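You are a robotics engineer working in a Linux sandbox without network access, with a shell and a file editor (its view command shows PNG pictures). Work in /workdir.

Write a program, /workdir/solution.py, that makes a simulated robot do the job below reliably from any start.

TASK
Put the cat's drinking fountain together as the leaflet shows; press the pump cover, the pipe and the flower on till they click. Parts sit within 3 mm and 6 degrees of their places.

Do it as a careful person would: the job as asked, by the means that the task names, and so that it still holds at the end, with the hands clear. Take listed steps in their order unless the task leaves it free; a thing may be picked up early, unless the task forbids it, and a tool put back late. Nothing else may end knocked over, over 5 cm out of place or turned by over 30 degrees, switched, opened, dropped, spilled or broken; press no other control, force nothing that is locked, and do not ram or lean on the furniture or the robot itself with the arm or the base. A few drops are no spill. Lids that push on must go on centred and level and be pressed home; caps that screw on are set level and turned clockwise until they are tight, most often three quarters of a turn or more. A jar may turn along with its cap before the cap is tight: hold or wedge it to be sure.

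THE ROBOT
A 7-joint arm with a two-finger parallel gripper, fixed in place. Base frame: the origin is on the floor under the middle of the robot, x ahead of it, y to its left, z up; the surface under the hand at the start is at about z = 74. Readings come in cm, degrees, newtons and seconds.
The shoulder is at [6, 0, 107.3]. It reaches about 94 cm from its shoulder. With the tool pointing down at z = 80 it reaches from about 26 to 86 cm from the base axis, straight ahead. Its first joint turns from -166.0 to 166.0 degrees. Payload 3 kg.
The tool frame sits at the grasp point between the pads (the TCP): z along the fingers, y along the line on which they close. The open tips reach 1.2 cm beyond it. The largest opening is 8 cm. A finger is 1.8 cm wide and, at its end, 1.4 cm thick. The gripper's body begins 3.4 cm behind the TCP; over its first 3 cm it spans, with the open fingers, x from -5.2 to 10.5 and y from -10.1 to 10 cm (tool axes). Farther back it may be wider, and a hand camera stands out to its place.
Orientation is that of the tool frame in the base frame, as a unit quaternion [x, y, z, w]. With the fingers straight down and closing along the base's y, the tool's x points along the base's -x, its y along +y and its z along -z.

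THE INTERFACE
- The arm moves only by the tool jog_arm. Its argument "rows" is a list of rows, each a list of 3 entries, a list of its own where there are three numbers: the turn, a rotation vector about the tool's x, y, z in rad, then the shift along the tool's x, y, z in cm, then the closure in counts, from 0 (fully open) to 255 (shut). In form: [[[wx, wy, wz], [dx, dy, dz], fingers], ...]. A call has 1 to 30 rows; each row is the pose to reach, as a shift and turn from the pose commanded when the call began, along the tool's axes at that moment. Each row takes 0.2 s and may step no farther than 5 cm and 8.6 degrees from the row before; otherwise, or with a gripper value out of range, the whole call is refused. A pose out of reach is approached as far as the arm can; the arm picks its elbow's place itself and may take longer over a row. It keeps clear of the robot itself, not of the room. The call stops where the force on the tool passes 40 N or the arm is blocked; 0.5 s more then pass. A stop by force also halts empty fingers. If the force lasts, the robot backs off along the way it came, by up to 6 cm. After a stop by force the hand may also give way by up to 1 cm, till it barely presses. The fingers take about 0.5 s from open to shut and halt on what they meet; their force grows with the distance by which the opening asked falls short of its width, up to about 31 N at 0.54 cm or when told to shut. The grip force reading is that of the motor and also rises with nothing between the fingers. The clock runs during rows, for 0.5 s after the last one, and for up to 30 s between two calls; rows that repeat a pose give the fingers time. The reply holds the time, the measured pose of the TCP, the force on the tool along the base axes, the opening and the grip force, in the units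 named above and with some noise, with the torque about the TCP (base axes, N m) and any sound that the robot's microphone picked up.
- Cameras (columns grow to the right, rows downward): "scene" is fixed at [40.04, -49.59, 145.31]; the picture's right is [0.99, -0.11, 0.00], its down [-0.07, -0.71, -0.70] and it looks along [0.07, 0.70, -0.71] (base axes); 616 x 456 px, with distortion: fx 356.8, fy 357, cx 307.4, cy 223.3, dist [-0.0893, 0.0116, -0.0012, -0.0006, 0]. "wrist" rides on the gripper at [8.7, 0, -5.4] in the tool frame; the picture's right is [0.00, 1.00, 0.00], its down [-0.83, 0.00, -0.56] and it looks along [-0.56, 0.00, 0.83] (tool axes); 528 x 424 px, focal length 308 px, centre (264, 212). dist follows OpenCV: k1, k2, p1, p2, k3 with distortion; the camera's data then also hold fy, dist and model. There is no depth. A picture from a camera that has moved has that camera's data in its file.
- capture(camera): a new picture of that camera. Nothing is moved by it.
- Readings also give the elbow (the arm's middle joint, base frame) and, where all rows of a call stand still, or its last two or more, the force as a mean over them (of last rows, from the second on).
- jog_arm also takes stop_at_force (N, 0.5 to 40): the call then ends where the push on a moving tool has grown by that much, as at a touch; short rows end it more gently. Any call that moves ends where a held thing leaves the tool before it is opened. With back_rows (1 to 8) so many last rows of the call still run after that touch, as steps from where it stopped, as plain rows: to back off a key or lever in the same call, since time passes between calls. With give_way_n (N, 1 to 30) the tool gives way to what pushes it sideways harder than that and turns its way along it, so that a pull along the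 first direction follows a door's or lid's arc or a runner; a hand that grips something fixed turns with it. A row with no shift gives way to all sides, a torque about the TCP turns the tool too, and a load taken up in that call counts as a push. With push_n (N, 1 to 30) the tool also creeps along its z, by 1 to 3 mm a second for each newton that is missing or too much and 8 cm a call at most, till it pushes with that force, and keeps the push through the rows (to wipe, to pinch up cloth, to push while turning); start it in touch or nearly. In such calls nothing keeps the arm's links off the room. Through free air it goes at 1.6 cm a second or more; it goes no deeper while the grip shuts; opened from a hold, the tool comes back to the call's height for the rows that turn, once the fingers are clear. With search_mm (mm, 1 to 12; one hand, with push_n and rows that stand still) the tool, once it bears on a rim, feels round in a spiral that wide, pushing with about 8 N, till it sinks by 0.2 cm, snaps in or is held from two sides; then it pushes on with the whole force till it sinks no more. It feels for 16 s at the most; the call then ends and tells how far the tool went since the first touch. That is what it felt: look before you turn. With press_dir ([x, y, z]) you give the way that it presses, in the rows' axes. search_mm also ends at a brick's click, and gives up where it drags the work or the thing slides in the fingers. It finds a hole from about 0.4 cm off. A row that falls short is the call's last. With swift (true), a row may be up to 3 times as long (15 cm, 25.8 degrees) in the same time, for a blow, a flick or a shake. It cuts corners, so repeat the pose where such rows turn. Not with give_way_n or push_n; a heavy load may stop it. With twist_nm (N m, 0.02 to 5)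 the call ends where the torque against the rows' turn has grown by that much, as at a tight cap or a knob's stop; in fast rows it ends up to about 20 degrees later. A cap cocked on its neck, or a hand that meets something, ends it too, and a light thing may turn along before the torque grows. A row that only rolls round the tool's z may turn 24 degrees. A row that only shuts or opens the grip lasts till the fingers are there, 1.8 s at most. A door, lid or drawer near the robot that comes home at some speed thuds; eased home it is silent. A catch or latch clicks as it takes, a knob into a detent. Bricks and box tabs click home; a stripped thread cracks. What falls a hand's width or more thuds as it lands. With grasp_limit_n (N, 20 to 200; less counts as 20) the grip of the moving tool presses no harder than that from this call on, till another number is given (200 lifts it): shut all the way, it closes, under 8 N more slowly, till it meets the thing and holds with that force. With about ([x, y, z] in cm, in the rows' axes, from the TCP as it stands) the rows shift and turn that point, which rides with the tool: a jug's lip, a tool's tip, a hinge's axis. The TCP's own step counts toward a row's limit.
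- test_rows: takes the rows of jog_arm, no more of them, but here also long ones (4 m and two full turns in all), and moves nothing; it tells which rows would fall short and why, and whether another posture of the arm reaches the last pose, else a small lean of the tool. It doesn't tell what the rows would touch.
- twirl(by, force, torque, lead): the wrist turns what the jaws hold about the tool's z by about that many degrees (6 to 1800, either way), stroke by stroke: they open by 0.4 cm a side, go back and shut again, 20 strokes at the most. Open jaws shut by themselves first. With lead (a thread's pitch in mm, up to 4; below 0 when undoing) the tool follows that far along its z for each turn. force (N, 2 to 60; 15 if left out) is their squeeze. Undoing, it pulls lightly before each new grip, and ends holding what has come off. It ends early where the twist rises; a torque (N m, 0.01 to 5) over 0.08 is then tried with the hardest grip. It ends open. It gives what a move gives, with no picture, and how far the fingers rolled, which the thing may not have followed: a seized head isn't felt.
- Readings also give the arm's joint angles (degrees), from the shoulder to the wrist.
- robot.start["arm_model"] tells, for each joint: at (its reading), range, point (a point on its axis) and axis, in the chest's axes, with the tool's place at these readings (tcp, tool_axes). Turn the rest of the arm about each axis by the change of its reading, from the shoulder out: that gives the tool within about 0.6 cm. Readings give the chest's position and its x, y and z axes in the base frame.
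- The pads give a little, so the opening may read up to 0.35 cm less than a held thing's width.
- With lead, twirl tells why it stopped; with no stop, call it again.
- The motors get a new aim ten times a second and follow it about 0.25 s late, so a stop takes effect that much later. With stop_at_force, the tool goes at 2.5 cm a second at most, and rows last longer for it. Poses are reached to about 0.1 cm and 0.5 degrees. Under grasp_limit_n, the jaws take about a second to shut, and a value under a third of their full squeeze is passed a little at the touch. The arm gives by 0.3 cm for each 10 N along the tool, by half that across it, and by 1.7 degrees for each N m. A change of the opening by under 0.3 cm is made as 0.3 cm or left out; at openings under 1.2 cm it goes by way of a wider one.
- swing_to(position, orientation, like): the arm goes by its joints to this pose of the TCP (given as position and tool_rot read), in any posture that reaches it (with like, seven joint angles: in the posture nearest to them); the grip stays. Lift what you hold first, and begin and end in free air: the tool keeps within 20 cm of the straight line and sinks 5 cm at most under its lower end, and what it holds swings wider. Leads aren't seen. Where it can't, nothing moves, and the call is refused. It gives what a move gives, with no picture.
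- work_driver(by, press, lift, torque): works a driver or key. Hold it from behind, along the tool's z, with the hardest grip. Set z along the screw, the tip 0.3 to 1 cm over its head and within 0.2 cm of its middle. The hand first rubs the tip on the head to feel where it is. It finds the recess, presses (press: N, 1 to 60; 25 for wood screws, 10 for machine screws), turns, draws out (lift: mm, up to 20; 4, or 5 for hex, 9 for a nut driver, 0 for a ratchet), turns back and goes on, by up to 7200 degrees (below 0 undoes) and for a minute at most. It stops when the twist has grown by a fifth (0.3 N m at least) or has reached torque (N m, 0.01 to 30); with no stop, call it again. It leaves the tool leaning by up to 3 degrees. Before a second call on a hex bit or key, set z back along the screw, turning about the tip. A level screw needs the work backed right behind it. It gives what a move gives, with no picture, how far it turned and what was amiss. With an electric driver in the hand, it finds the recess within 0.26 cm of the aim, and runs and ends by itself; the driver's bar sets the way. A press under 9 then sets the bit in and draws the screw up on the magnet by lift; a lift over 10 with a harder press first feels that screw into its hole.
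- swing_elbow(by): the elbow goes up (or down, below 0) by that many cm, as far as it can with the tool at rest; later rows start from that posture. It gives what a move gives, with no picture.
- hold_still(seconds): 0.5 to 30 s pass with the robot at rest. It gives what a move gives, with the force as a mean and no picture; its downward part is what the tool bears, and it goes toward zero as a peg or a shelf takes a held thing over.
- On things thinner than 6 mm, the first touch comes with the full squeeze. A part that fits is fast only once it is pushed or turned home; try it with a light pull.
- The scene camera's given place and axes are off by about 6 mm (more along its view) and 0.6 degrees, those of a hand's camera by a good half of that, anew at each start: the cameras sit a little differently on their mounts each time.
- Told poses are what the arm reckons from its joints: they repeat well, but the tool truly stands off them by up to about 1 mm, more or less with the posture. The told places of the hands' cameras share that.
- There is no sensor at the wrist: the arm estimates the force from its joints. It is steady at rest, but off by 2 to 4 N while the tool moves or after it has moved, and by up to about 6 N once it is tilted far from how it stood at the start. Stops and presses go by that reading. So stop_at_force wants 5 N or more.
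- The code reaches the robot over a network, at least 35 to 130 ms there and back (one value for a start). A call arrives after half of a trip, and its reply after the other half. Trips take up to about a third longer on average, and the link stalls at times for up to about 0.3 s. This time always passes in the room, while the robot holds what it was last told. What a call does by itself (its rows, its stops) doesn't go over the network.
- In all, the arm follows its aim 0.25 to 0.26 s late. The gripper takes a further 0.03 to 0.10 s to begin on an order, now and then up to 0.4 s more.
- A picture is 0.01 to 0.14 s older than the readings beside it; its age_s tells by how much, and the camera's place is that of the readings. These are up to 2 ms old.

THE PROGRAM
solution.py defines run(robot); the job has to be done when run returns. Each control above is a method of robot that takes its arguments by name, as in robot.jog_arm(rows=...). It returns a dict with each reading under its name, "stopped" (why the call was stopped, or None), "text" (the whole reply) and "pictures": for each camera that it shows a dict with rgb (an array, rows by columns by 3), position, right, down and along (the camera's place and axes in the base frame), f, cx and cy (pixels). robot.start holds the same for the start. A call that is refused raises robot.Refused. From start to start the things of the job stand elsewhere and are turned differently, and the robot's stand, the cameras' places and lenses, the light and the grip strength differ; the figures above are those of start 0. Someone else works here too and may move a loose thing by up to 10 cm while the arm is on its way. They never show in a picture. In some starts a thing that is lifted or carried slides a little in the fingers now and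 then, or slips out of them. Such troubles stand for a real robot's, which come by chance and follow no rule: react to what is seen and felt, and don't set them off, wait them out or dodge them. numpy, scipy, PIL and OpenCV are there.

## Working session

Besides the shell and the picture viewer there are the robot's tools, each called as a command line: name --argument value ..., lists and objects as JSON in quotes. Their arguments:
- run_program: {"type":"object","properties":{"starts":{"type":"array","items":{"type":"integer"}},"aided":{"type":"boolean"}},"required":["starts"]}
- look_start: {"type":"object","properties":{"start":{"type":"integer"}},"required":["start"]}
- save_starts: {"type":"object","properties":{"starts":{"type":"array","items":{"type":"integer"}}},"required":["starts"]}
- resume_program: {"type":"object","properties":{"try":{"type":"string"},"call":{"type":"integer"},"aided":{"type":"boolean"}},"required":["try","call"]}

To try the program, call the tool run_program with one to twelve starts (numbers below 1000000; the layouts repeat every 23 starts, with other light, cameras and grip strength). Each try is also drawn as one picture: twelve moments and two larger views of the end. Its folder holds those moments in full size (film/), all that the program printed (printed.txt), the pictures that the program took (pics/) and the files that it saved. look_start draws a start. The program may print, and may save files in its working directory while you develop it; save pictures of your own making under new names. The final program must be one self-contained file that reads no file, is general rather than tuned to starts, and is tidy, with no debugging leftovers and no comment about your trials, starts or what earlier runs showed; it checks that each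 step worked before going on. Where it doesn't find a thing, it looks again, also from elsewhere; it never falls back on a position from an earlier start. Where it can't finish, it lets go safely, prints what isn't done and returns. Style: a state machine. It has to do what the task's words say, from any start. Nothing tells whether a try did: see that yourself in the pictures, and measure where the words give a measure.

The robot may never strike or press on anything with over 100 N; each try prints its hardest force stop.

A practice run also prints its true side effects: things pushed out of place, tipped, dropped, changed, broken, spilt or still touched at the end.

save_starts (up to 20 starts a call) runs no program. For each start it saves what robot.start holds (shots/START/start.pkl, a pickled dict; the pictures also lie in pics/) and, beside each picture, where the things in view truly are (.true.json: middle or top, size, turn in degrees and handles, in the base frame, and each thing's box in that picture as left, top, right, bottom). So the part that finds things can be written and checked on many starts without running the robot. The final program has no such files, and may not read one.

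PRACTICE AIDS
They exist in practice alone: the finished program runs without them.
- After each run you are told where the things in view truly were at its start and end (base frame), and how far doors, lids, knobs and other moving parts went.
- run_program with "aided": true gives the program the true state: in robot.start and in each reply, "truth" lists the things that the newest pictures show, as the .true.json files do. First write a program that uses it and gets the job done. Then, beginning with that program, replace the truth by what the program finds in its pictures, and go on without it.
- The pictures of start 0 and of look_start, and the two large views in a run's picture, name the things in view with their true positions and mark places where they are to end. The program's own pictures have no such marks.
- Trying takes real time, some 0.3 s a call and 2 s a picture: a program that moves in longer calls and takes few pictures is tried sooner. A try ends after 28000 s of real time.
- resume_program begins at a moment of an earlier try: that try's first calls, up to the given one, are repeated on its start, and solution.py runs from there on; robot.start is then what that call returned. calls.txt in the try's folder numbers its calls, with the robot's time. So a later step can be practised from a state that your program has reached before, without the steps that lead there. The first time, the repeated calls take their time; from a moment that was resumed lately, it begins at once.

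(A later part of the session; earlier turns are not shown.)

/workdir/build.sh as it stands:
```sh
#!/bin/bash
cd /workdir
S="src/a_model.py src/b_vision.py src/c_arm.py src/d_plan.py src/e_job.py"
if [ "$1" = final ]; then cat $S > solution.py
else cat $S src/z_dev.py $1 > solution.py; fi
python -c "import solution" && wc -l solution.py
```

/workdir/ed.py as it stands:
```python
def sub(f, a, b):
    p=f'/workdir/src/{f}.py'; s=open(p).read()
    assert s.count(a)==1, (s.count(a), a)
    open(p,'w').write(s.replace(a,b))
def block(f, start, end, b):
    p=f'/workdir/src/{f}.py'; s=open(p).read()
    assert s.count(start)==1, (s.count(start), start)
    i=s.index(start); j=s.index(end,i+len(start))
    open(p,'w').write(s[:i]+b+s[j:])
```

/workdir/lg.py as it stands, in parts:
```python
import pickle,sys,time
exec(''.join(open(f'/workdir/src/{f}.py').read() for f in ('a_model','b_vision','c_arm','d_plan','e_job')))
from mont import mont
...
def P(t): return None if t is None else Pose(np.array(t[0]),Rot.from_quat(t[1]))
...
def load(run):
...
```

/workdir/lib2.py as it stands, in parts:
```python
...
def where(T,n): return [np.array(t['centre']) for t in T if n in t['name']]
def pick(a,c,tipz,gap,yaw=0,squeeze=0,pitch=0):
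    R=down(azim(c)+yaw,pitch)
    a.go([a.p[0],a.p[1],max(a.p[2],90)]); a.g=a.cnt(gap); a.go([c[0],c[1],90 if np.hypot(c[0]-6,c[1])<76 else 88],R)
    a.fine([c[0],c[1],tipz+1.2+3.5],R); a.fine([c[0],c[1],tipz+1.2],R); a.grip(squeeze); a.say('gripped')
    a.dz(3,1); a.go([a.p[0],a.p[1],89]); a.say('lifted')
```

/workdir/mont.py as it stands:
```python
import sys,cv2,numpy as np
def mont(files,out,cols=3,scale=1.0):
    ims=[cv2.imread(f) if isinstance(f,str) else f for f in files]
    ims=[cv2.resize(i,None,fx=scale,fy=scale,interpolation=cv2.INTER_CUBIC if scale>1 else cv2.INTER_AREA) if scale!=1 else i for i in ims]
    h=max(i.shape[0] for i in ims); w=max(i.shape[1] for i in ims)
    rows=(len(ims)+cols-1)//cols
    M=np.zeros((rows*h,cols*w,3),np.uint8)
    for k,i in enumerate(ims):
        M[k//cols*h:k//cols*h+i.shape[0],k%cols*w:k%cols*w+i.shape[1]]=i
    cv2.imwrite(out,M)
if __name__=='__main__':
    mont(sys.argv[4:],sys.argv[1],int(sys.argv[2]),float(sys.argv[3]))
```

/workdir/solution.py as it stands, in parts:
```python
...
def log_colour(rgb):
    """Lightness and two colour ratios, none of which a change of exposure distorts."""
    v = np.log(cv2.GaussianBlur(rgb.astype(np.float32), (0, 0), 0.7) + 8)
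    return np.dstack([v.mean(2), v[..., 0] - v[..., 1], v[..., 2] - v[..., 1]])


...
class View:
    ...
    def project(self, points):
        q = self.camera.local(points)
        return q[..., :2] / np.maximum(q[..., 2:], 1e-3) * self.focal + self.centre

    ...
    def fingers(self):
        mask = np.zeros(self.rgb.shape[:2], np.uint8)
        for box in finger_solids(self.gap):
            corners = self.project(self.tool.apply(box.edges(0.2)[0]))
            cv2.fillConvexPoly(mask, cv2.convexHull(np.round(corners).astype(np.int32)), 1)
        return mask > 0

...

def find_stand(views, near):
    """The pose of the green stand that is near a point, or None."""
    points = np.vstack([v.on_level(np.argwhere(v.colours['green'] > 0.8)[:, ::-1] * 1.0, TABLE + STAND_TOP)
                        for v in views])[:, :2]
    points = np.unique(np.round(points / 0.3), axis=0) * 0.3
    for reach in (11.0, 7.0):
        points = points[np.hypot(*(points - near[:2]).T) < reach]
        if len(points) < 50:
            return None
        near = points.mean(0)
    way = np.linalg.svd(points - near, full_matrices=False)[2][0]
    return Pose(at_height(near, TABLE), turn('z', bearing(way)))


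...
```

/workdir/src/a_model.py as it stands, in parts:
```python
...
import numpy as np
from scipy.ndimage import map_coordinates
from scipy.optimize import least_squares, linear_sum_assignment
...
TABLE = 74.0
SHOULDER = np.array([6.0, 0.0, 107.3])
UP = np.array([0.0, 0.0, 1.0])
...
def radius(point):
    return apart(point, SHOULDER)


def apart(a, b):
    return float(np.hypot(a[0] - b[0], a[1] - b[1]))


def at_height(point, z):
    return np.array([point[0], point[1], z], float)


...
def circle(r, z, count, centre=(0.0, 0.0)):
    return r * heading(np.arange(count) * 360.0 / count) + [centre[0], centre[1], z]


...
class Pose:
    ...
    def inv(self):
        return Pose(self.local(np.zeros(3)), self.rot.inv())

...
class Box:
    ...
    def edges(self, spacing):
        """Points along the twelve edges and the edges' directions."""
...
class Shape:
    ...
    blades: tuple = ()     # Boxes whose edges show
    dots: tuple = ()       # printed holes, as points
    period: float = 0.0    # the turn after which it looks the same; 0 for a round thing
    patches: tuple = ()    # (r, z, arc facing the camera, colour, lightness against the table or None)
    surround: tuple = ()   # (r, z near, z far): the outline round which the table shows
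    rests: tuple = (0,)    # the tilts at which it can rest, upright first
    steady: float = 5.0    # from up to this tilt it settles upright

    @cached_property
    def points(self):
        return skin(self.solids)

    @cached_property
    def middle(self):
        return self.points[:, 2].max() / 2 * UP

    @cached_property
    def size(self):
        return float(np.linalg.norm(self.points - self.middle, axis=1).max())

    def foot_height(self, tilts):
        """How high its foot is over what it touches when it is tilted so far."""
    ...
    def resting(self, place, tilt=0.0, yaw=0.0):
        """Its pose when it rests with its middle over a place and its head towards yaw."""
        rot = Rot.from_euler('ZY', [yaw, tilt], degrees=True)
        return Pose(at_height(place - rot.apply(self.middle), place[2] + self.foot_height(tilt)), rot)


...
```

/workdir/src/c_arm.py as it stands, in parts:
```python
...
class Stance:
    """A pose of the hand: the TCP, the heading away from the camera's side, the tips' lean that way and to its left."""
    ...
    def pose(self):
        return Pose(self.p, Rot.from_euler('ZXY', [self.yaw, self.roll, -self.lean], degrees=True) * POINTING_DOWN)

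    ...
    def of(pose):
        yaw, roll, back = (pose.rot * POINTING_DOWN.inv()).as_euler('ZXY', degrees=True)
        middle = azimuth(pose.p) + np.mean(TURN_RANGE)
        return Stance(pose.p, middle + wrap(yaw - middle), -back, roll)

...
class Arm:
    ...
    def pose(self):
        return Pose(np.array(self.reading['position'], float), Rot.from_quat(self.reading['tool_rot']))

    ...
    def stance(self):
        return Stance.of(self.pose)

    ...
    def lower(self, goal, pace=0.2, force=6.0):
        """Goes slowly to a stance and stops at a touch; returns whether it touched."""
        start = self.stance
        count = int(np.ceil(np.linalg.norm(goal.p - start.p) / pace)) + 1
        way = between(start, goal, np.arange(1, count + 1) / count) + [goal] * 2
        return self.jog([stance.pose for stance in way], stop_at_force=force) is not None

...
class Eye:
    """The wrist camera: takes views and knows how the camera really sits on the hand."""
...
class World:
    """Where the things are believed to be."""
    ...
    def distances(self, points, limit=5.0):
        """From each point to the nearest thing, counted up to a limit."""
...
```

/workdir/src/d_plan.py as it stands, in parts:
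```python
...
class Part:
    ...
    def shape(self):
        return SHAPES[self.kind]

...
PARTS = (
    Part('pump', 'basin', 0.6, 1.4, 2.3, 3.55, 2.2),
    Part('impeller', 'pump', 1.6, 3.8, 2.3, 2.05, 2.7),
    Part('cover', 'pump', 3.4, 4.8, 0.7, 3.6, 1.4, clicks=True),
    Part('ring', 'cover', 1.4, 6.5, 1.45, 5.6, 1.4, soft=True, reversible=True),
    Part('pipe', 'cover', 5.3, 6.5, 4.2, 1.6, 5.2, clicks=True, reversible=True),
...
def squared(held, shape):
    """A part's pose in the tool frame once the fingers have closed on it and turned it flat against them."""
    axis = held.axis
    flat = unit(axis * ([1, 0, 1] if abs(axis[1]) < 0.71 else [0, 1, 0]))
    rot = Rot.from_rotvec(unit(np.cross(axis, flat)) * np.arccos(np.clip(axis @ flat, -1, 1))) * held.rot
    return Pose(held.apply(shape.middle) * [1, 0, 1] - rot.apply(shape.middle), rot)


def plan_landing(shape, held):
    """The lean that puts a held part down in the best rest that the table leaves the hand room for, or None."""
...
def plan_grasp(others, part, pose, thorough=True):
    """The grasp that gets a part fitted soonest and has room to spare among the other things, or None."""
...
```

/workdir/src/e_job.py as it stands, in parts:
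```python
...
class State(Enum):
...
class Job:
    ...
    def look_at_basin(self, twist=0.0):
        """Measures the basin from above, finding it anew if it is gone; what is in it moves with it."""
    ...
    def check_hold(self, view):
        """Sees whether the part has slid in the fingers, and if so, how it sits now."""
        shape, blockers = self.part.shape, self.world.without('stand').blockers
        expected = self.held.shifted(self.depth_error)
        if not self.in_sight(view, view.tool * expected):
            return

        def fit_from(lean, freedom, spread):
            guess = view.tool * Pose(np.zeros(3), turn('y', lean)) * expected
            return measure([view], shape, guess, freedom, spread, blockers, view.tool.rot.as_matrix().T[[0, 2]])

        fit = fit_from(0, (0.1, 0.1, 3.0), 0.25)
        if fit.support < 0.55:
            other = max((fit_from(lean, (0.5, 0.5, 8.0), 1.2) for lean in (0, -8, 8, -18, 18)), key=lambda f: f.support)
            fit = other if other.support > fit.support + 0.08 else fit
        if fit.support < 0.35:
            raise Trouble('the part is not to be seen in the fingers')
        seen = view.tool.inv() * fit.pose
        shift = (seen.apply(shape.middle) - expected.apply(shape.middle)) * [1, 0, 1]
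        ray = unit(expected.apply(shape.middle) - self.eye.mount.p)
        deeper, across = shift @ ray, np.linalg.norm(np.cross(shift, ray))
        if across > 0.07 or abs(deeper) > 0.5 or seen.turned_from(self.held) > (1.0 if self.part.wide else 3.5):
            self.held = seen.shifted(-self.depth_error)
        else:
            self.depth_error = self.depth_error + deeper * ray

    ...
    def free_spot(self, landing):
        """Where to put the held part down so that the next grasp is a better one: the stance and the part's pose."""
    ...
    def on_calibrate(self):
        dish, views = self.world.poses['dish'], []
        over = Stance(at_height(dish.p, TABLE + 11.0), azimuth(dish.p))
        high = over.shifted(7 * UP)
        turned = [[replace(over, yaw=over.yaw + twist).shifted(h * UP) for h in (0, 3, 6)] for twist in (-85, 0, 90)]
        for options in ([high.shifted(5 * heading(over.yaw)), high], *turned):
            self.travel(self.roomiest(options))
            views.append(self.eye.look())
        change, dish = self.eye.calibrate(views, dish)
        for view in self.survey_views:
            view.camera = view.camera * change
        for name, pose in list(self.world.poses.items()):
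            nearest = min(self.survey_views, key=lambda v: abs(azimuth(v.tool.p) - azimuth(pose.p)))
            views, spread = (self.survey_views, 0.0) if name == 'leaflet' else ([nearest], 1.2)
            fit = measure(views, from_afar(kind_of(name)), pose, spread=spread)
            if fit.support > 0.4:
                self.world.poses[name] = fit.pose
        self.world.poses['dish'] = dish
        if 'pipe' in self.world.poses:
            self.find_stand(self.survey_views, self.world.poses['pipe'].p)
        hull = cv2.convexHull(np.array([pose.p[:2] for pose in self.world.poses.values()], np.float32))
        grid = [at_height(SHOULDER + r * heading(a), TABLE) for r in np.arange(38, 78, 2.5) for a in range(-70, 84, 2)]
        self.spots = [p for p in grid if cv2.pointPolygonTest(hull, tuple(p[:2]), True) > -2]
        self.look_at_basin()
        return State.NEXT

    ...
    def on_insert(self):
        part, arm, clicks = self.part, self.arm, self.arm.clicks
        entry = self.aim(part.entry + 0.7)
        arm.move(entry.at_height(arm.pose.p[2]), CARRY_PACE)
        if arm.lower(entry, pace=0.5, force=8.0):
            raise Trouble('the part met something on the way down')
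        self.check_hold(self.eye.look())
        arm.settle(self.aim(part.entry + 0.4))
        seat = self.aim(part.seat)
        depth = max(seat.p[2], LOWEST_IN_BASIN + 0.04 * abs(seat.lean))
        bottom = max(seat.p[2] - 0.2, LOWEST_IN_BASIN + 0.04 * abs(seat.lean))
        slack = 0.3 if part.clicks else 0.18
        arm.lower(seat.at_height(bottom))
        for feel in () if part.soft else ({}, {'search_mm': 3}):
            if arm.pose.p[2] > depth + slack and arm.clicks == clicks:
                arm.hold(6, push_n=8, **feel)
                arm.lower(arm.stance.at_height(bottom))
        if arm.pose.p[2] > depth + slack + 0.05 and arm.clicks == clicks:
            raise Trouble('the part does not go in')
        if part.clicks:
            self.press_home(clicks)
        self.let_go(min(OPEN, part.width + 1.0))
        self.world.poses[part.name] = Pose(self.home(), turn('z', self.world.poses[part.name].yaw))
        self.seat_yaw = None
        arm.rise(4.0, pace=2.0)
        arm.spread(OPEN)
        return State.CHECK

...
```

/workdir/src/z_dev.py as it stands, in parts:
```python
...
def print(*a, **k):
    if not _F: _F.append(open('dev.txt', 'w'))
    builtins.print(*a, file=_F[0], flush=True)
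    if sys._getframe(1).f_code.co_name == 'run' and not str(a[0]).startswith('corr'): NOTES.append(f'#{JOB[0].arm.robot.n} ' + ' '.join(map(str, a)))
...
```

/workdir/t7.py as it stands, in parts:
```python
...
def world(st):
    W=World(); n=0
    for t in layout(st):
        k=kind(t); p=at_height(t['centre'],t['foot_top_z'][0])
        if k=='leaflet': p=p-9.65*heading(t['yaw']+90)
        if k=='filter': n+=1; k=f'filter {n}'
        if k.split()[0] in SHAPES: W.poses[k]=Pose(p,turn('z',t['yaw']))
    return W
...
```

run_program --starts '[0,4,7,8]' --aided true

```text
start 0: the program ran to its end; ended at 614 s after 376 calls; force stops 0; side effects: none; picture: runs/023_start0/film.png
truly, at the start (base frame, cm): fountain basin middle [54.6, 9.2, 77.9], turned -100.0 degrees; fountain pump middle [61.3, 59.9, 75.6], turned -137.0 degrees; pump impeller middle [72.3, 34.4, 75.6], turned 36.0 degrees; foam ring middle [37.7, 50.3, 75.1], turned -175.0 degrees; filter tray middle [58.4, -12.9, 75.0], turned 91.0 degrees; carbon filter middle [66.4, -28.5, 74.7], turned 6.0 degrees; carbon filter middle [79.3, -9.3, 74.7], turned 95.0 degrees; drinking dish middle [54.5, 30.5, 75.4], turned 84.0 degrees; pump cover middle [71.6, 8.1, 75.5], turned 102.0 degrees; riser pipe middle [71.0, 44.4, 77.7], turned -87.0 degrees; flower spout middle [45.6, -25.8, 75.2], turned 103.0 degrees
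truly, at the end (base frame, cm): fountain basin middle [54.6, 9.1, 77.9], turned -99.0 degrees; drinking dish middle [54.5, 9.1, 82.6], turned 61.0 degrees; flower spout middle [54.5, 9.1, 85.5], turned 147.0 degrees; leaflet middle [91.0, 21.1, 87.3], turned -79.0 degrees; drying stand middle [67.5, 44.3, 75.1], turned -177.0 degrees
#146 ring: the part does not go in | #288 filter 2: the part left the fingers | #376 The fountain is assembled.

start 4: the program ran to its end; ended at 545 s after 351 calls; force stops 0; side effects: none; picture: runs/023_start4/film.png
truly, at the start (base frame, cm): fountain basin middle [61.6, 15.9, 77.9], turned -59.0 degrees; fountain pump middle [70.2, 53.7, 75.6], turned -15.0 degrees; pump impeller middle [54.5, 43.6, 75.6], turned -109.0 degrees; foam ring middle [29.4, 43.0, 75.1], turned -37.0 degrees; filter tray middle [72.2, -2.2, 75.0], turned 11.0 degrees; carbon filter middle [66.1, -23.6, 74.7], turned 27.0 degrees; carbon filter middle [80.3, -15.3, 74.7], turned -86.0 degrees; drinking dish middle [44.7, 30.9, 75.4], turned -69.0 degrees; pump cover middle [74.5, 22.9, 75.5], turned 34.0 degrees; riser pipe middle [49.0, 52.7, 77.7], turned -57.0 degrees; flower spout middle [87.3, 2.0, 75.2], turned -160.0 degrees
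truly, at the end (base frame, cm): fountain basin middle [61.6, 15.9, 77.9], turned -59.0 degrees; drinking dish middle [61.5, 15.9, 82.6], turned -91.0 degrees; flower spout middle [61.6, 15.8, 85.5], turned -155.0 degrees; leaflet middle [91.4, 29.0, 87.3], turned -65.0 degrees
#317 flower: the part left the fingers | #351 The fountain is assembled.

start 7: the program ran to its end; ended at 509 s after 310 calls; force stops 0; side effects: none; picture: runs/023_start7/film.png
truly, at the start (base frame, cm): fountain basin middle [59.2, -6.2, 77.9], turned -93.0 degrees; fountain pump middle [85.3, 27.4, 75.6], turned -166.0 degrees; pump impeller middle [76.1, 18.2, 75.6], turned 99.0 degrees; foam ring middle [73.6, 35.8, 75.1], turned -83.0 degrees; filter tray middle [58.0, -26.0, 75.0], turned 2.0 degrees; carbon filter middle [75.6, -33.8, 74.7], turned 150.0 degrees; carbon filter middle [51.0, -54.3, 74.7], turned 27.0 degrees; drinking dish middle [52.9, 13.8, 75.4], turned 89.0 degrees; pump cover middle [74.4, -8.6, 75.5], turned -45.0 degrees; riser pipe middle [60.5, 33.0, 77.7], turned -128.0 degrees; flower spout middle [43.9, -39.5, 75.2], turned 75.0 degrees
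truly, at the end (base frame, cm): fountain basin middle [59.2, -6.2, 77.9], turned -93.0 degrees; drinking dish middle [59.2, -6.2, 82.6], turned 66.0 degrees; flower spout middle [59.2, -6.2, 85.5], turned 115.0 degrees; leaflet middle [92.9, -2.3, 87.3], turned -104.0 degrees
#310 The fountain is assembled.

start 8: the program ran to its end; ended at 160 s after 86 calls; force stops 0; side effects: none; picture: runs/023_start8/film.png
truly, at the start (base frame, cm): fountain basin middle [57.1, 14.1, 77.9], turned -84.0 degrees; fountain pump middle [68.8, 59.6, 75.6], turned 60.0 degrees; pump impeller middle [66.6, 48.5, 75.6], turned -128.0 degrees; foam ring middle [50.7, 61.3, 75.1], turned -53.0 degrees; filter tray middle [52.5, -7.5, 75.0], turned 12.0 degrees; carbon filter middle [67.0, -10.9, 74.7], turned -82.0 degrees; carbon filter middle [77.9, -8.9, 74.7], turned 58.0 degrees; drinking dish middle [52.9, 35.5, 75.4], turned -77.0 degrees; pump cover middle [76.3, -25.9, 75.5], turned 91.0 degrees; riser pipe middle [58.7, 52.9, 77.7], turned -76.0 degrees; flower spout middle [55.7, -22.3, 75.2], turned -82.0 degrees; leaflet middle [78.5, 23.2, 87.3], turned -79.0 degrees
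truly, at the end (base frame, cm): fountain basin middle [49.9, 10.3, 77.9], turned -83.0 degrees; fountain pump middle [57.2, 40.9, 76.7], turned -22.0 degrees; pump impeller middle [66.6, 48.5, 75.6], turned -128.0 degrees; foam ring middle [50.7, 61.3, 75.1], turned -53.0 degrees; filter tray middle [52.5, -7.5, 75.0], turned 12.0 degrees; carbon filter middle [67.0, -10.9, 74.7], turned -82.0 degrees; carbon filter middle [77.9, -8.9, 74.7], turned 58.0 degrees; drinking dish middle [52.9, 35.5, 75.4], turned -77.0 degrees; pump cover middle [76.3, -25.9, 75.5], turned 91.0 degrees; riser pipe middle [58.7, 52.9, 77.7], turned -76.0 degrees; flower spout middle [55.7, -22.3, 75.2], turned -82.0 degrees; drying stand middle [55.3, 52.0, 75.1], turned -166.0 degrees; leaflet middle [78.5, 23.2, 87.3], turned -79.0 degrees
#58 pump: the part left the fingers | #75 pump: there is no free place on the table | #76 pump: there is no free place on the table | #77 pump: there is no free place on the table | #78 pump: there is no free place on the table | #79 pump: there is no free place on the table | #80 pump: there is no free place on the table | #81 pump: there is no free place on the table | #82 pump: there is no free place on the table | #86 Not done: pump, impeller, cover, ring, pipe, tray, filter 1, filter 2, dish, flower
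```

```bash
cd /workdir; cut -c1-165 runs/023_start8/dev.txt | head -60; echo; awk '/on_next ring/,/on_next pipe/' runs/023_start0/dev.txt | head -0; grep -n "ring" runs/023_start0/dev.txt | cut -c1-165 | head -14
```

```text
on_survey pump #0 t0 cpu0
on_calibrate pump #14 t20 cpu7
    #22 t46 {'by': 30} [52.85, 35.69, 85.01] F[-0.2, -0.1, 1.4] gap 8.0 0.0 ['out of reach, approached as far as the arm can: row 1']
  [26] basin_shift basin sup 0.21 d [-0.99 -1.   -0.  ] tilt 0.0 tool [ 4.83 -0.66 14.03] err [6.2  2.91 0.  ] ttilt 0
  [42] basin_shift basin sup 0.90 d [-0.   -0.04 -0.  ] tilt 0.0 tool [ 3.51  0.1  13.98] err [ 0.03  0.07 -0.  ] ttilt 0
on_next pump #42 t80 cpu9
on_approach pump #42 t80 cpu9
  [47] on_find pump sup 0.64 d [-0.05 -0.05  0.  ] tilt 0.0 tool [ 5.81  0.14 11.1 ] err [ 0.03  0.02 -0.02] ttilt 0
on_grasp pump #47 t90 cpu10 grasp [86.43 43.47 76.55 15.03 28.    0.  ] n1
    #49 t94 {'stop_at_force': 8.0} [68.74, 59.51, 76.53] F[-1.0, -1.8, 1.5] gap 4.8 0.0 []
  [52] on_grasp pump sup 0.77 d [ 0.04  0.03 -0.02] tilt 0.0 tool [1.01 0.   2.4 ] err [ 0.07  0.05 -0.05] ttilt 0
  [55] fit_from pump sup 0.82 d [ 0.01  0.05 -0.  ] tilt 0.3 tool [0.97 0.01 2.43] err [ 0.09  0.06 -0.03] ttilt 0
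on_set_down pump #55 t100 cpu10
    #58 t107 {} [53.29, 43.25, 92.06] F[-0.1, -1.1, 2.5] gap 0.0 31.2 ['heard: thud', 'stopped in row 13: the held thing left the tool; the commanded pose is now the
pump: the part left the fingers
on_recover pump #58 t107 cpu10
on_approach pump #59 t109 cpu10
on_search pump #59 t109 cpu10
  [61] recognise pump sup 0.75 d [-2.7  -2.58  1.78] tilt 90.0 tool [-8.53 -5.14 19.  ] err [ 0.62  0.48 -0.92] ttilt 92
  [61] recognise pump sup 0.21 d [2.93 2.2  1.78] tilt 90.0 tool [-31.3   31.08  15.16] err [-8.88 40.9  -0.92] ttilt 92
  [61] recognise pump sup 0.00 d [-1.21  1.31  0.  ] tilt 0.0 tool [-29.94  33.56  17.2 ] err [-10.28  42.03  -1.12] ttilt 92
  [63] recognise pump sup 0.76 d [0.   1.02 1.78] tilt 90.0 tool [-2.53  0.84  8.81] err [ 0.04  0.03 -0.02] ttilt 92
on_approach pump #63 t115 cpu12
    #65 t120 {'by': 30} [56.9, 40.12, 87.06] F[-0.2, -1.2, 1.9] gap 8.0 0.0 ['out of reach, approached as far as the arm can: row 1']
  [66] on_find pump sup 0.80 d [ 0.02  0.   -0.  ] tilt 90.0 tool [ 1.35  0.03 10.56] err [ 0.05  0.04 -0.02] ttilt 92
on_grasp pump #66 t120 cpu13 grasp [64.79 38.27 77.06 29.97 20.    0.  ] n1
    #68 t124 {'stop_at_force': 8.0} [56.87, 40.1, 77.05] F[-1.3, -0.6, 2.4] gap 4.8 0.0 []
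  [72] on_grasp pump sup 0.83 d [ 0.02 -0.04 -0.04] tilt 90.0 tool [-2.05 -0.03  1.22] err [ 0.04  0.01 -0.06] ttilt 92
  [75] fit_from pump sup 0.82 d [ 0.04  0.02 -0.1 ] tilt 89.4 tool [-2.05 -0.03  1.32] err [ 0.02  0.11 -0.04] ttilt 92
on_set_down pump #75 t132 cpu13
pump: there is no free place on the table
on_recover pump #75 t132 cpu13
on_set_down pump #76 t134 cpu13
pump: there is no free place on the table
on_recover pump #76 t134 cpu13
on_set_down pump #77 t135 cpu13
pump: there is no free place on the table
on_recover pump #77 t135 cpu14
on_set_down pump #78 t137 cpu14
pump: there is no free place on the table
on_recover pump #78 t137 cpu14
on_set_down pump #79 t139 cpu14
pump: there is no free place on the table
on_recover pump #79 t139 cpu14
on_set_down pump #80 t140 cpu14
pump: there is no free place on the table
on_recover pump #80 t140 cpu14
on_set_down pump #81 t142 cpu14
pump: there is no free place on the table
on_recover pump #81 t142 cpu15
on_set_down pump #82 t143 cpu15
pump: there is no free place on the table
on_finish pump #82 t143 cpu15
    #83 t150 {'stop_at_force': 6.0} [56.88, 40.22, 84.27] F[0.0, -0.6, 2.1] gap 3.43 43.8 []
    #84 t155 {'stop_at_force': 6.0} [56.89, 40.18, 77.17] F[-1.3, -1.6, 2.2] gap 3.43 44.4 ["stopped in row 20: the force on the tool changed by as much as was asked
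Not done: pump, impeller, cover, ring, pipe, tray, filter 1, filter 2, dish, flower
corr [-0.06  0.07  0.58] [ 0.17 -0.29 -0.12] white [-0.02 -0.  ] [ 0.29 -0.39]

68:on_approach ring #125 t213 cpu12
69:  [127] on_find ring sup 0.80 d [ 0.    0.07 -0.  ] tilt 0.0 tool [-0.19 -0.11 12.69] err [-0.04 -0.04 -0.  ] ttilt 0
70:on_grasp ring #127 t218 cpu13 grasp [59.4  57.79 76.65 -0.04  0.    0.  ] n0
72:  [130] on_grasp ring sup 0.88 d [ 0.02 -0.    0.05] tilt 0.0 tool [ 0.02 -0.03  2.63] err [-0.02 -0.04  0.05] ttilt 0
74:  [135] fit_from ring sup 0.69 d [ 0.22  0.31 -0.31] tilt 1.2 tool [-0.36 -0.02  2.94] err [ 0.2   0.35 -0.27] ttilt 0
75:on_carry ring #135 t228 cpu13
76:  [139] fit_from ring sup 0.55 d [-0.11 -0.06  0.07] tilt 1.0 tool [-0.23 -0.04  2.85] err [ 0.26 -0.02 -0.2 ] ttilt 0
78:on_insert ring #139 t238 cpu13
80:  [142] fit_from ring sup 0.59 d [ 0.06 -0.02 -0.06] tilt 1.2 tool [-0.3  -0.03  2.89] err [ 0.29  0.08 -0.2 ] ttilt 0
82:ring: the part does not go in
83:on_recover ring #146 t248 cpu13
84:on_set_down ring #147 t251 cpu13
85:  [152] fit_from ring sup 0.67 d [0.02 0.04 0.05] tilt 1.6 tool [-0.34  0.    2.83] err [ 0.24  0.36 -0.23] ttilt 1
88:on_approach ring #159 t278 cpu13
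```

View /workdir/runs/023_start8/film.png

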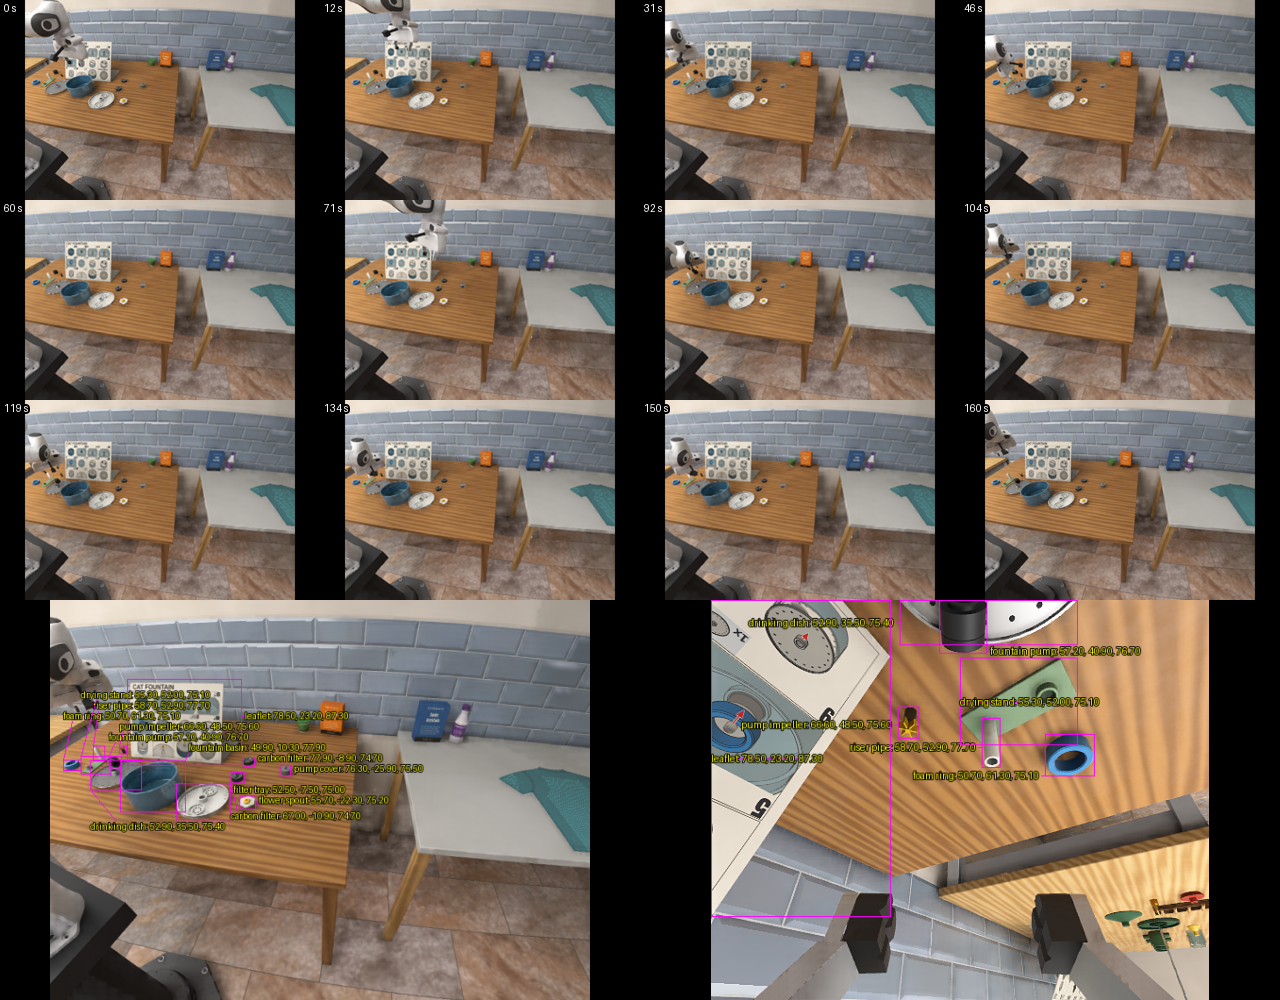

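```bash
cd /workdir && sed -n 79,81p runs/023_start0/dev.txt | cut -c1-140; cat >> lg.py <<'E'
class FakeArm:
    def __init__(s,v): s.pose=v.tool; s.stance=Stance.of(v.tool); s.gap=v.gap
def job_at(L,V,n,state=None):
    S=[e for e in L if e[0]=='state' and e[2]==n and (state is None or e[1]==state)][0][3]
    v=V[max(k for k in V if k<=n)]
    j=Job.__new__(Job); j.arm=FakeArm(v); j.world=World({k:P(p) for k,p in S['world'].items()}); j.held=P(S['held']); j.placed=S['placed']
    j.part=next(p for p in PARTS if p.name==v.step); j.last_place=v.tool.p
    j.eye=Eye(j.arm); j.eye.mount=P(S['mount']); return j
def ortho(v,z=TABLE,sc=4,img=None):
    X,Y=np.meshgrid(np.arange(105,10,-1/sc),np.arange(90,-90,-1/sc),indexing='ij')
    uv=v.project(np.dstack([X,Y,0*X+z])).astype(np.float32)
    return cv2.remap(v.rgb[:,:,::-1].copy() if img is None else img,uv[...,0],uv[...,1],cv2.INTER_LINEAR)
def opx(p,sc=4): return (int((90-p[1])*sc),int((105-p[0])*sc))
E
cat > t9.py <<'E'
from lg import *
L,V=load('023_start0')
for n in (135,139,142,152): print(n,V[n].held.p)
ims=[]
for run in ('023_start0','023_start4','023_start7','023_start8'):
    L,V=load(run)
    S=[v for v in V.values() if v.state=='on_survey']
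    O=np.array([ortho(v,img=np.where(v.fingers[...,None],0,v.rgb[:,:,::-1]).astype(np.uint8)) for v in S]).astype(float); W=O.sum(3,keepdims=True)>0
    im=(O.sum(0)/np.maximum(W.sum(0),1)).astype(np.uint8)
    for r in (38,78): cv2.circle(im,opx(SHOULDER),r*4,(0,255,0))
    ims.append(im)
mont(ims,'/tmp/m.png',2,0.9)
E
python t9.py
```

```text
    #141 t242 {'stop_at_force': 8.0} [54.61, 9.13, 83.79] F[1.4, 2.2, 3.2] gap 5.22 1.0 []
  [142] fit_from ring sup 0.59 d [ 0.06 -0.02 -0.06] tilt 1.2 tool [-0.3  -0.03  2.89] err [ 0.29  0.08 -0.2 ] ttilt 0
    #146 t248 {'stop_at_force': 6.0} [54.63, 9.11, 81.68] F[1.0, -1.6, 4.0] gap 5.22 1.0 ["stopped in row 12: the force on the tool changed 
135 [0.02 0.   2.63]
139 [0.02 0.   2.63]
142 [0.02 0.   2.63]
152 [0.02 0.   2.63]
```

View /tmp/m.png

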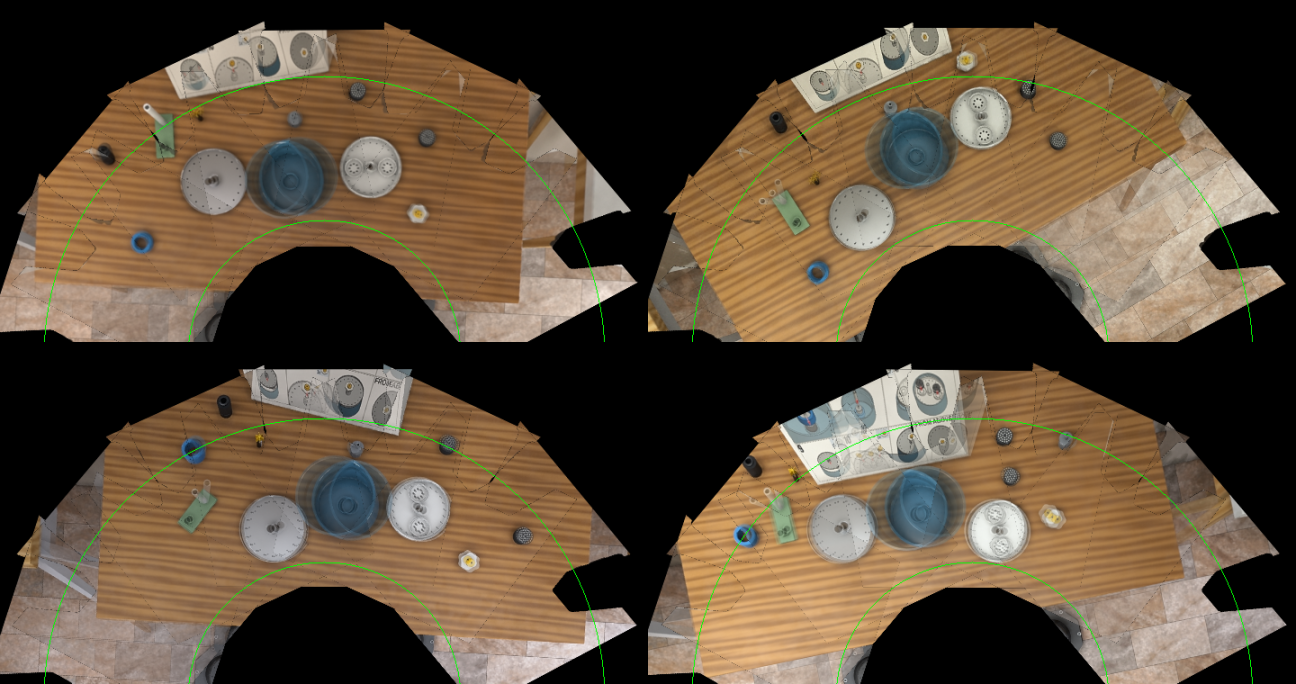

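```bash
cd /workdir && python - <<'E'
from ed import *
sub('b_vision','def find_stand(views, near):','''def find_table(views, things, margin=8.0):
    """Points of the table top within the arm's reach and well inside its edges."""
    corner = np.array([0.0, -100.0, TABLE])
    plan = corner + np.dstack(np.meshgrid(np.arange(110.0), np.arange(200.0), [0.0]))
    seen = np.array([pick(np.where(v.fingers, np.nan, v.is_wood), v.project(plan)) for v in views])
    wood = np.nansum(seen - 0.5, 0) > 0
    top = cv2.morphologyEx(wood.astype(np.uint8), cv2.MORPH_OPEN, cv2.getStructuringElement(cv2.MORPH_ELLIPSE, (9, 9)))
    under = np.vstack([circle(8.0, 0.0, 12, p) for p in things]) - corner
    cv2.fillConvexPoly(top, cv2.convexHull(np.round(under[:, :2]).astype(np.int32)), 1)
    labels = cv2.connectedComponents(top)[1]
    top = binary_fill_holes(labels == labels[tuple(under.mean(0)[1::-1].astype(int))])
    inside = cv2.distanceTransform(top.astype(np.uint8), cv2.DIST_L2, 5) > margin
    return [p for p in plan[::2, ::2][inside[::2, ::2]] if 38 < radius(p) < 77]


def find_stand(views, near):''')
sub('b_vision','''    @cached_property
    def fingers(self):''','''    @cached_property
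    def is_wood(self):
        return np.linalg.norm(log_colour(self.rgb)[..., 1:] - self.white - self.table_hue, axis=2) < 0.17

    @cached_property
    def fingers(self):''')
sub('a_model','import map_coordinates','import binary_fill_holes, map_coordinates')
block('e_job',"        hull = cv2.convexHull(","        self.look_at_basin()\n        return State.NEXT","        self.spots = find_table(self.survey_views, [pose.p for pose in self.world.poses.values()])\n")
E
cat > t9.py <<'E'
from lg import *
import glob
ims=[]
for run in ('023_start0','023_start4','023_start7','023_start8','022_start5','021_start2','021_start6','020_start1','020_start3','020_start10'):
    L,V=load(run)
    S=[v for v in V.values() if v.state=='on_survey']
    O=np.array([ortho(v,img=np.where(v.fingers[...,None],0,v.rgb[:,:,::-1]*np.where(v.is_wood[...,None],1,0.45)).astype(np.uint8)) for v in S]).astype(float); W=O.sum(3,keepdims=True)>0
    im=(O.sum(0)/np.maximum(W.sum(0),1)).astype(np.uint8)
    w=[v for v in V.values() if v.state=='on_calibrate'][-1].world
    sp=find_table(S,[p.p for p in w.poses.values()]); print(len(sp))
    for p in sp: cv2.circle(im,opx(p),1,(0,255,0),-1)
    ims.append(im)
mont(ims,'/tmp/m.png',3,0.6)
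E
python t9.py
```

```text
1079
975
1078
992
917
1046
1010
1008
960
1031
```

View /tmp/m.png

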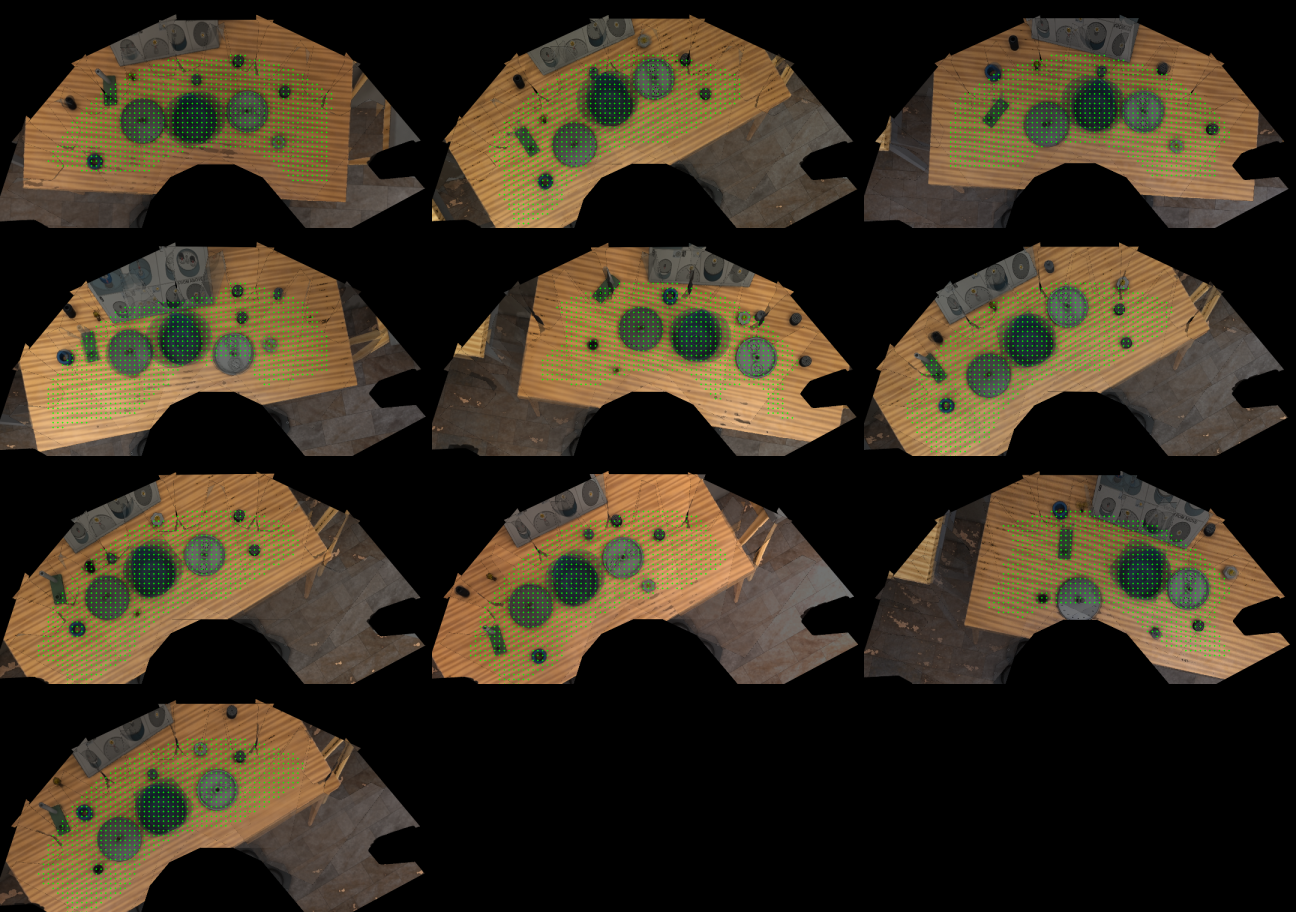

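```bash
cd /workdir && python - <<'E'
from ed import *
sub('e_job',"abs(deeper) > 0.5","abs(deeper) > 0.9")
sub('e_job',"""        arm.lower(seat.at_height(bottom))
        for feel in () if part.soft else ({}, {'search_mm': 3}):
""","""        for force in (6.0, 9.0):
            if arm.pose.p[2] > depth + slack:
                arm.lower(seat.at_height(bottom), force=force)
        for feel in () if part.soft else ({}, {'search_mm': 3}):
""")
E
cat > t13.py <<'E'
from lg import *
rng=np.random.default_rng(int(sys.argv[1]))
for run in sys.argv[2:]:
    L,V=load(run)
    S=[v for v in V.values() if v.state=='on_survey']
    n=[e for e in L if e[0]=='state' and e[1]=='on_next'][0][2]
    out=[]
    for k,part in enumerate(PARTS):
      if len(part.shape.rests)>1:
        for rest in part.shape.rests[1:]:
            j=job_at(L,V,n); j.spots=find_table(S,[p.p for p in j.world.poses.values()])
            j.part=part; j.placed=[p.name for p in PARTS[:k]]
            p0=j.world.poses.pop(part.name).p
            for q in j.placed: j.world.poses.pop(q)
            while True:
                p=at_height(p0+rng.uniform(-9,9,3),TABLE)
                if j.world.distances((p+0.7*UP)[None])[0]>part.shape.size and radius(p)<88: break
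            pose=part.shape.resting(p,rest,rng.uniform(0,360)); t=time.time(); tx=f'{part.name}@{rest} r{radius(p):.0f}:'
            for it in range(6):
                g=plan_grasp(j.world,part,pose)
                if g is None: tx+=' NOGRASP'; break
                if not g.regrasps: break
                j.held=squared(g.stance.pose.inv()*g.pose,part.shape); j.arm.stance=g.stance; j.last_place=pose.p
                land=plan_landing(part.shape,j.held)
                try: st,pose=j.free_spot(land)
                except Trouble: tx+=' NOSPOT'; break
                tx+=f' ({g.stance.lean}>{land.lean:.0f} d{apart(st.p,j.last_place):.0f})'
            out.append(tx+f' {time.time()-t:.0f}s')
    print(run,*out,sep='\n   ')
E
(python t13.py 1 023_start8 023_start4 > /tmp/a.txt 2>&1 & python t13.py 2 023_start8 023_start7 > /tmp/b.txt 2>&1; wait); cat /tmp/a.txt /tmp/b.txt; ./build.sh
```

```text
023_start8
   pump@90 r84: (20>0 d19) (28>-57 d2) 0s
   pump@180 r81: (14>-60 d20) (20>-60 d0) 2s
   impeller@80 r79: NOGRASP 1s
   impeller@180 r87: NOGRASP 2s
   cover@90 r67: (0>0 d2) (28>-53 d1) 0s
   cover@137 r76: (-8>32 d2) (25>-54 d1) 0s
   ring@90 r72: (28>-53 d1) 0s
   pipe@90 r81: (20>-70 d16) 0s
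   filter 1@90 r68: (0>0 d4) (28>-51 d1) 0s
   filter 2@90 r66: (28>-51 d4) 0s
   flower@48 r47: (-20>28 d1) 0s
023_start4
   pump@90 r81: (28>-57 d11) 0s
   pump@180 r81: (25>-56 d21) (20>-60 d0) 2s
   impeller@80 r60: (0>0 d5) (20>-59 d3) 1s
   impeller@180 r61: (-47>32 d6) (-43>35 d1) 2s
   cover@90 r70: (-20>0 d3) (-50>31 d7) 1s
   cover@137 r67: (-20>0 d8) (25>-54 d1) 2s
   ring@90 r50: (28>-53 d1) 0s
   pipe@90 r66: (0>0 d2) (14>-76 d3) 0s
   filter 1@90 r79: (28>-51 d3) 0s
   filter 2@90 r71: (0>0 d1) (25>-52 d1) 0s
   flower@48 r74: (0>-48 d0) 0s
023_start8
   pump@90 r81: (8>8 d21) (20>-60 d2) 1s
   pump@180 r83: (25>-56 d28) (20>-60 d0) 3s
   impeller@80 r78: (0>0 d24) (25>-55 d1) 1s
   impeller@180 r82: (25>-54 d25) (20>-59 d0) 2s
   cover@90 r82: (14>0 d5) (28>-53 d2) 0s
   cover@137 r71: (0>-47 d0) (28>-53 d1) 0s
   ring@90 r82: (28>-53 d8) 0s
   pipe@90 r81: (25>-65 d8) 0s
   filter 1@90 r63: (28>-51 d1) 0s
   filter 2@90 r70: (0>0 d1) (-47>31 d1) 0s
   flower@48 r45: (-20>28 d1) 0s
023_start7
   pump@90 r87: (-38>0 d10) (28>-57 d20) 1s
   pump@180 r76: (28>-55 d33) (25>-58 d0) 2s
   impeller@80 r66: (20>-59 d1) 0s
   impeller@180 r73: (28>-53 d0) (25>-55 d0) 1s
   cover@90 r73: (8>8 d13) (25>-54 d1) 2s
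   cover@137 r71: (-8>32 d31) (28>-53 d1) 3s
   ring@90 r78: (28>-53 d2) 0s
   pipe@90 r66: (14>-76 d4) 0s
   filter 1@90 r78: (28>-51 d3) 0s
   filter 2@90 r69: (0>0 d0) (28>-51 d1) 0s
   flower@48 r52: (0>-48 d1) 0s
1924 solution.py
```

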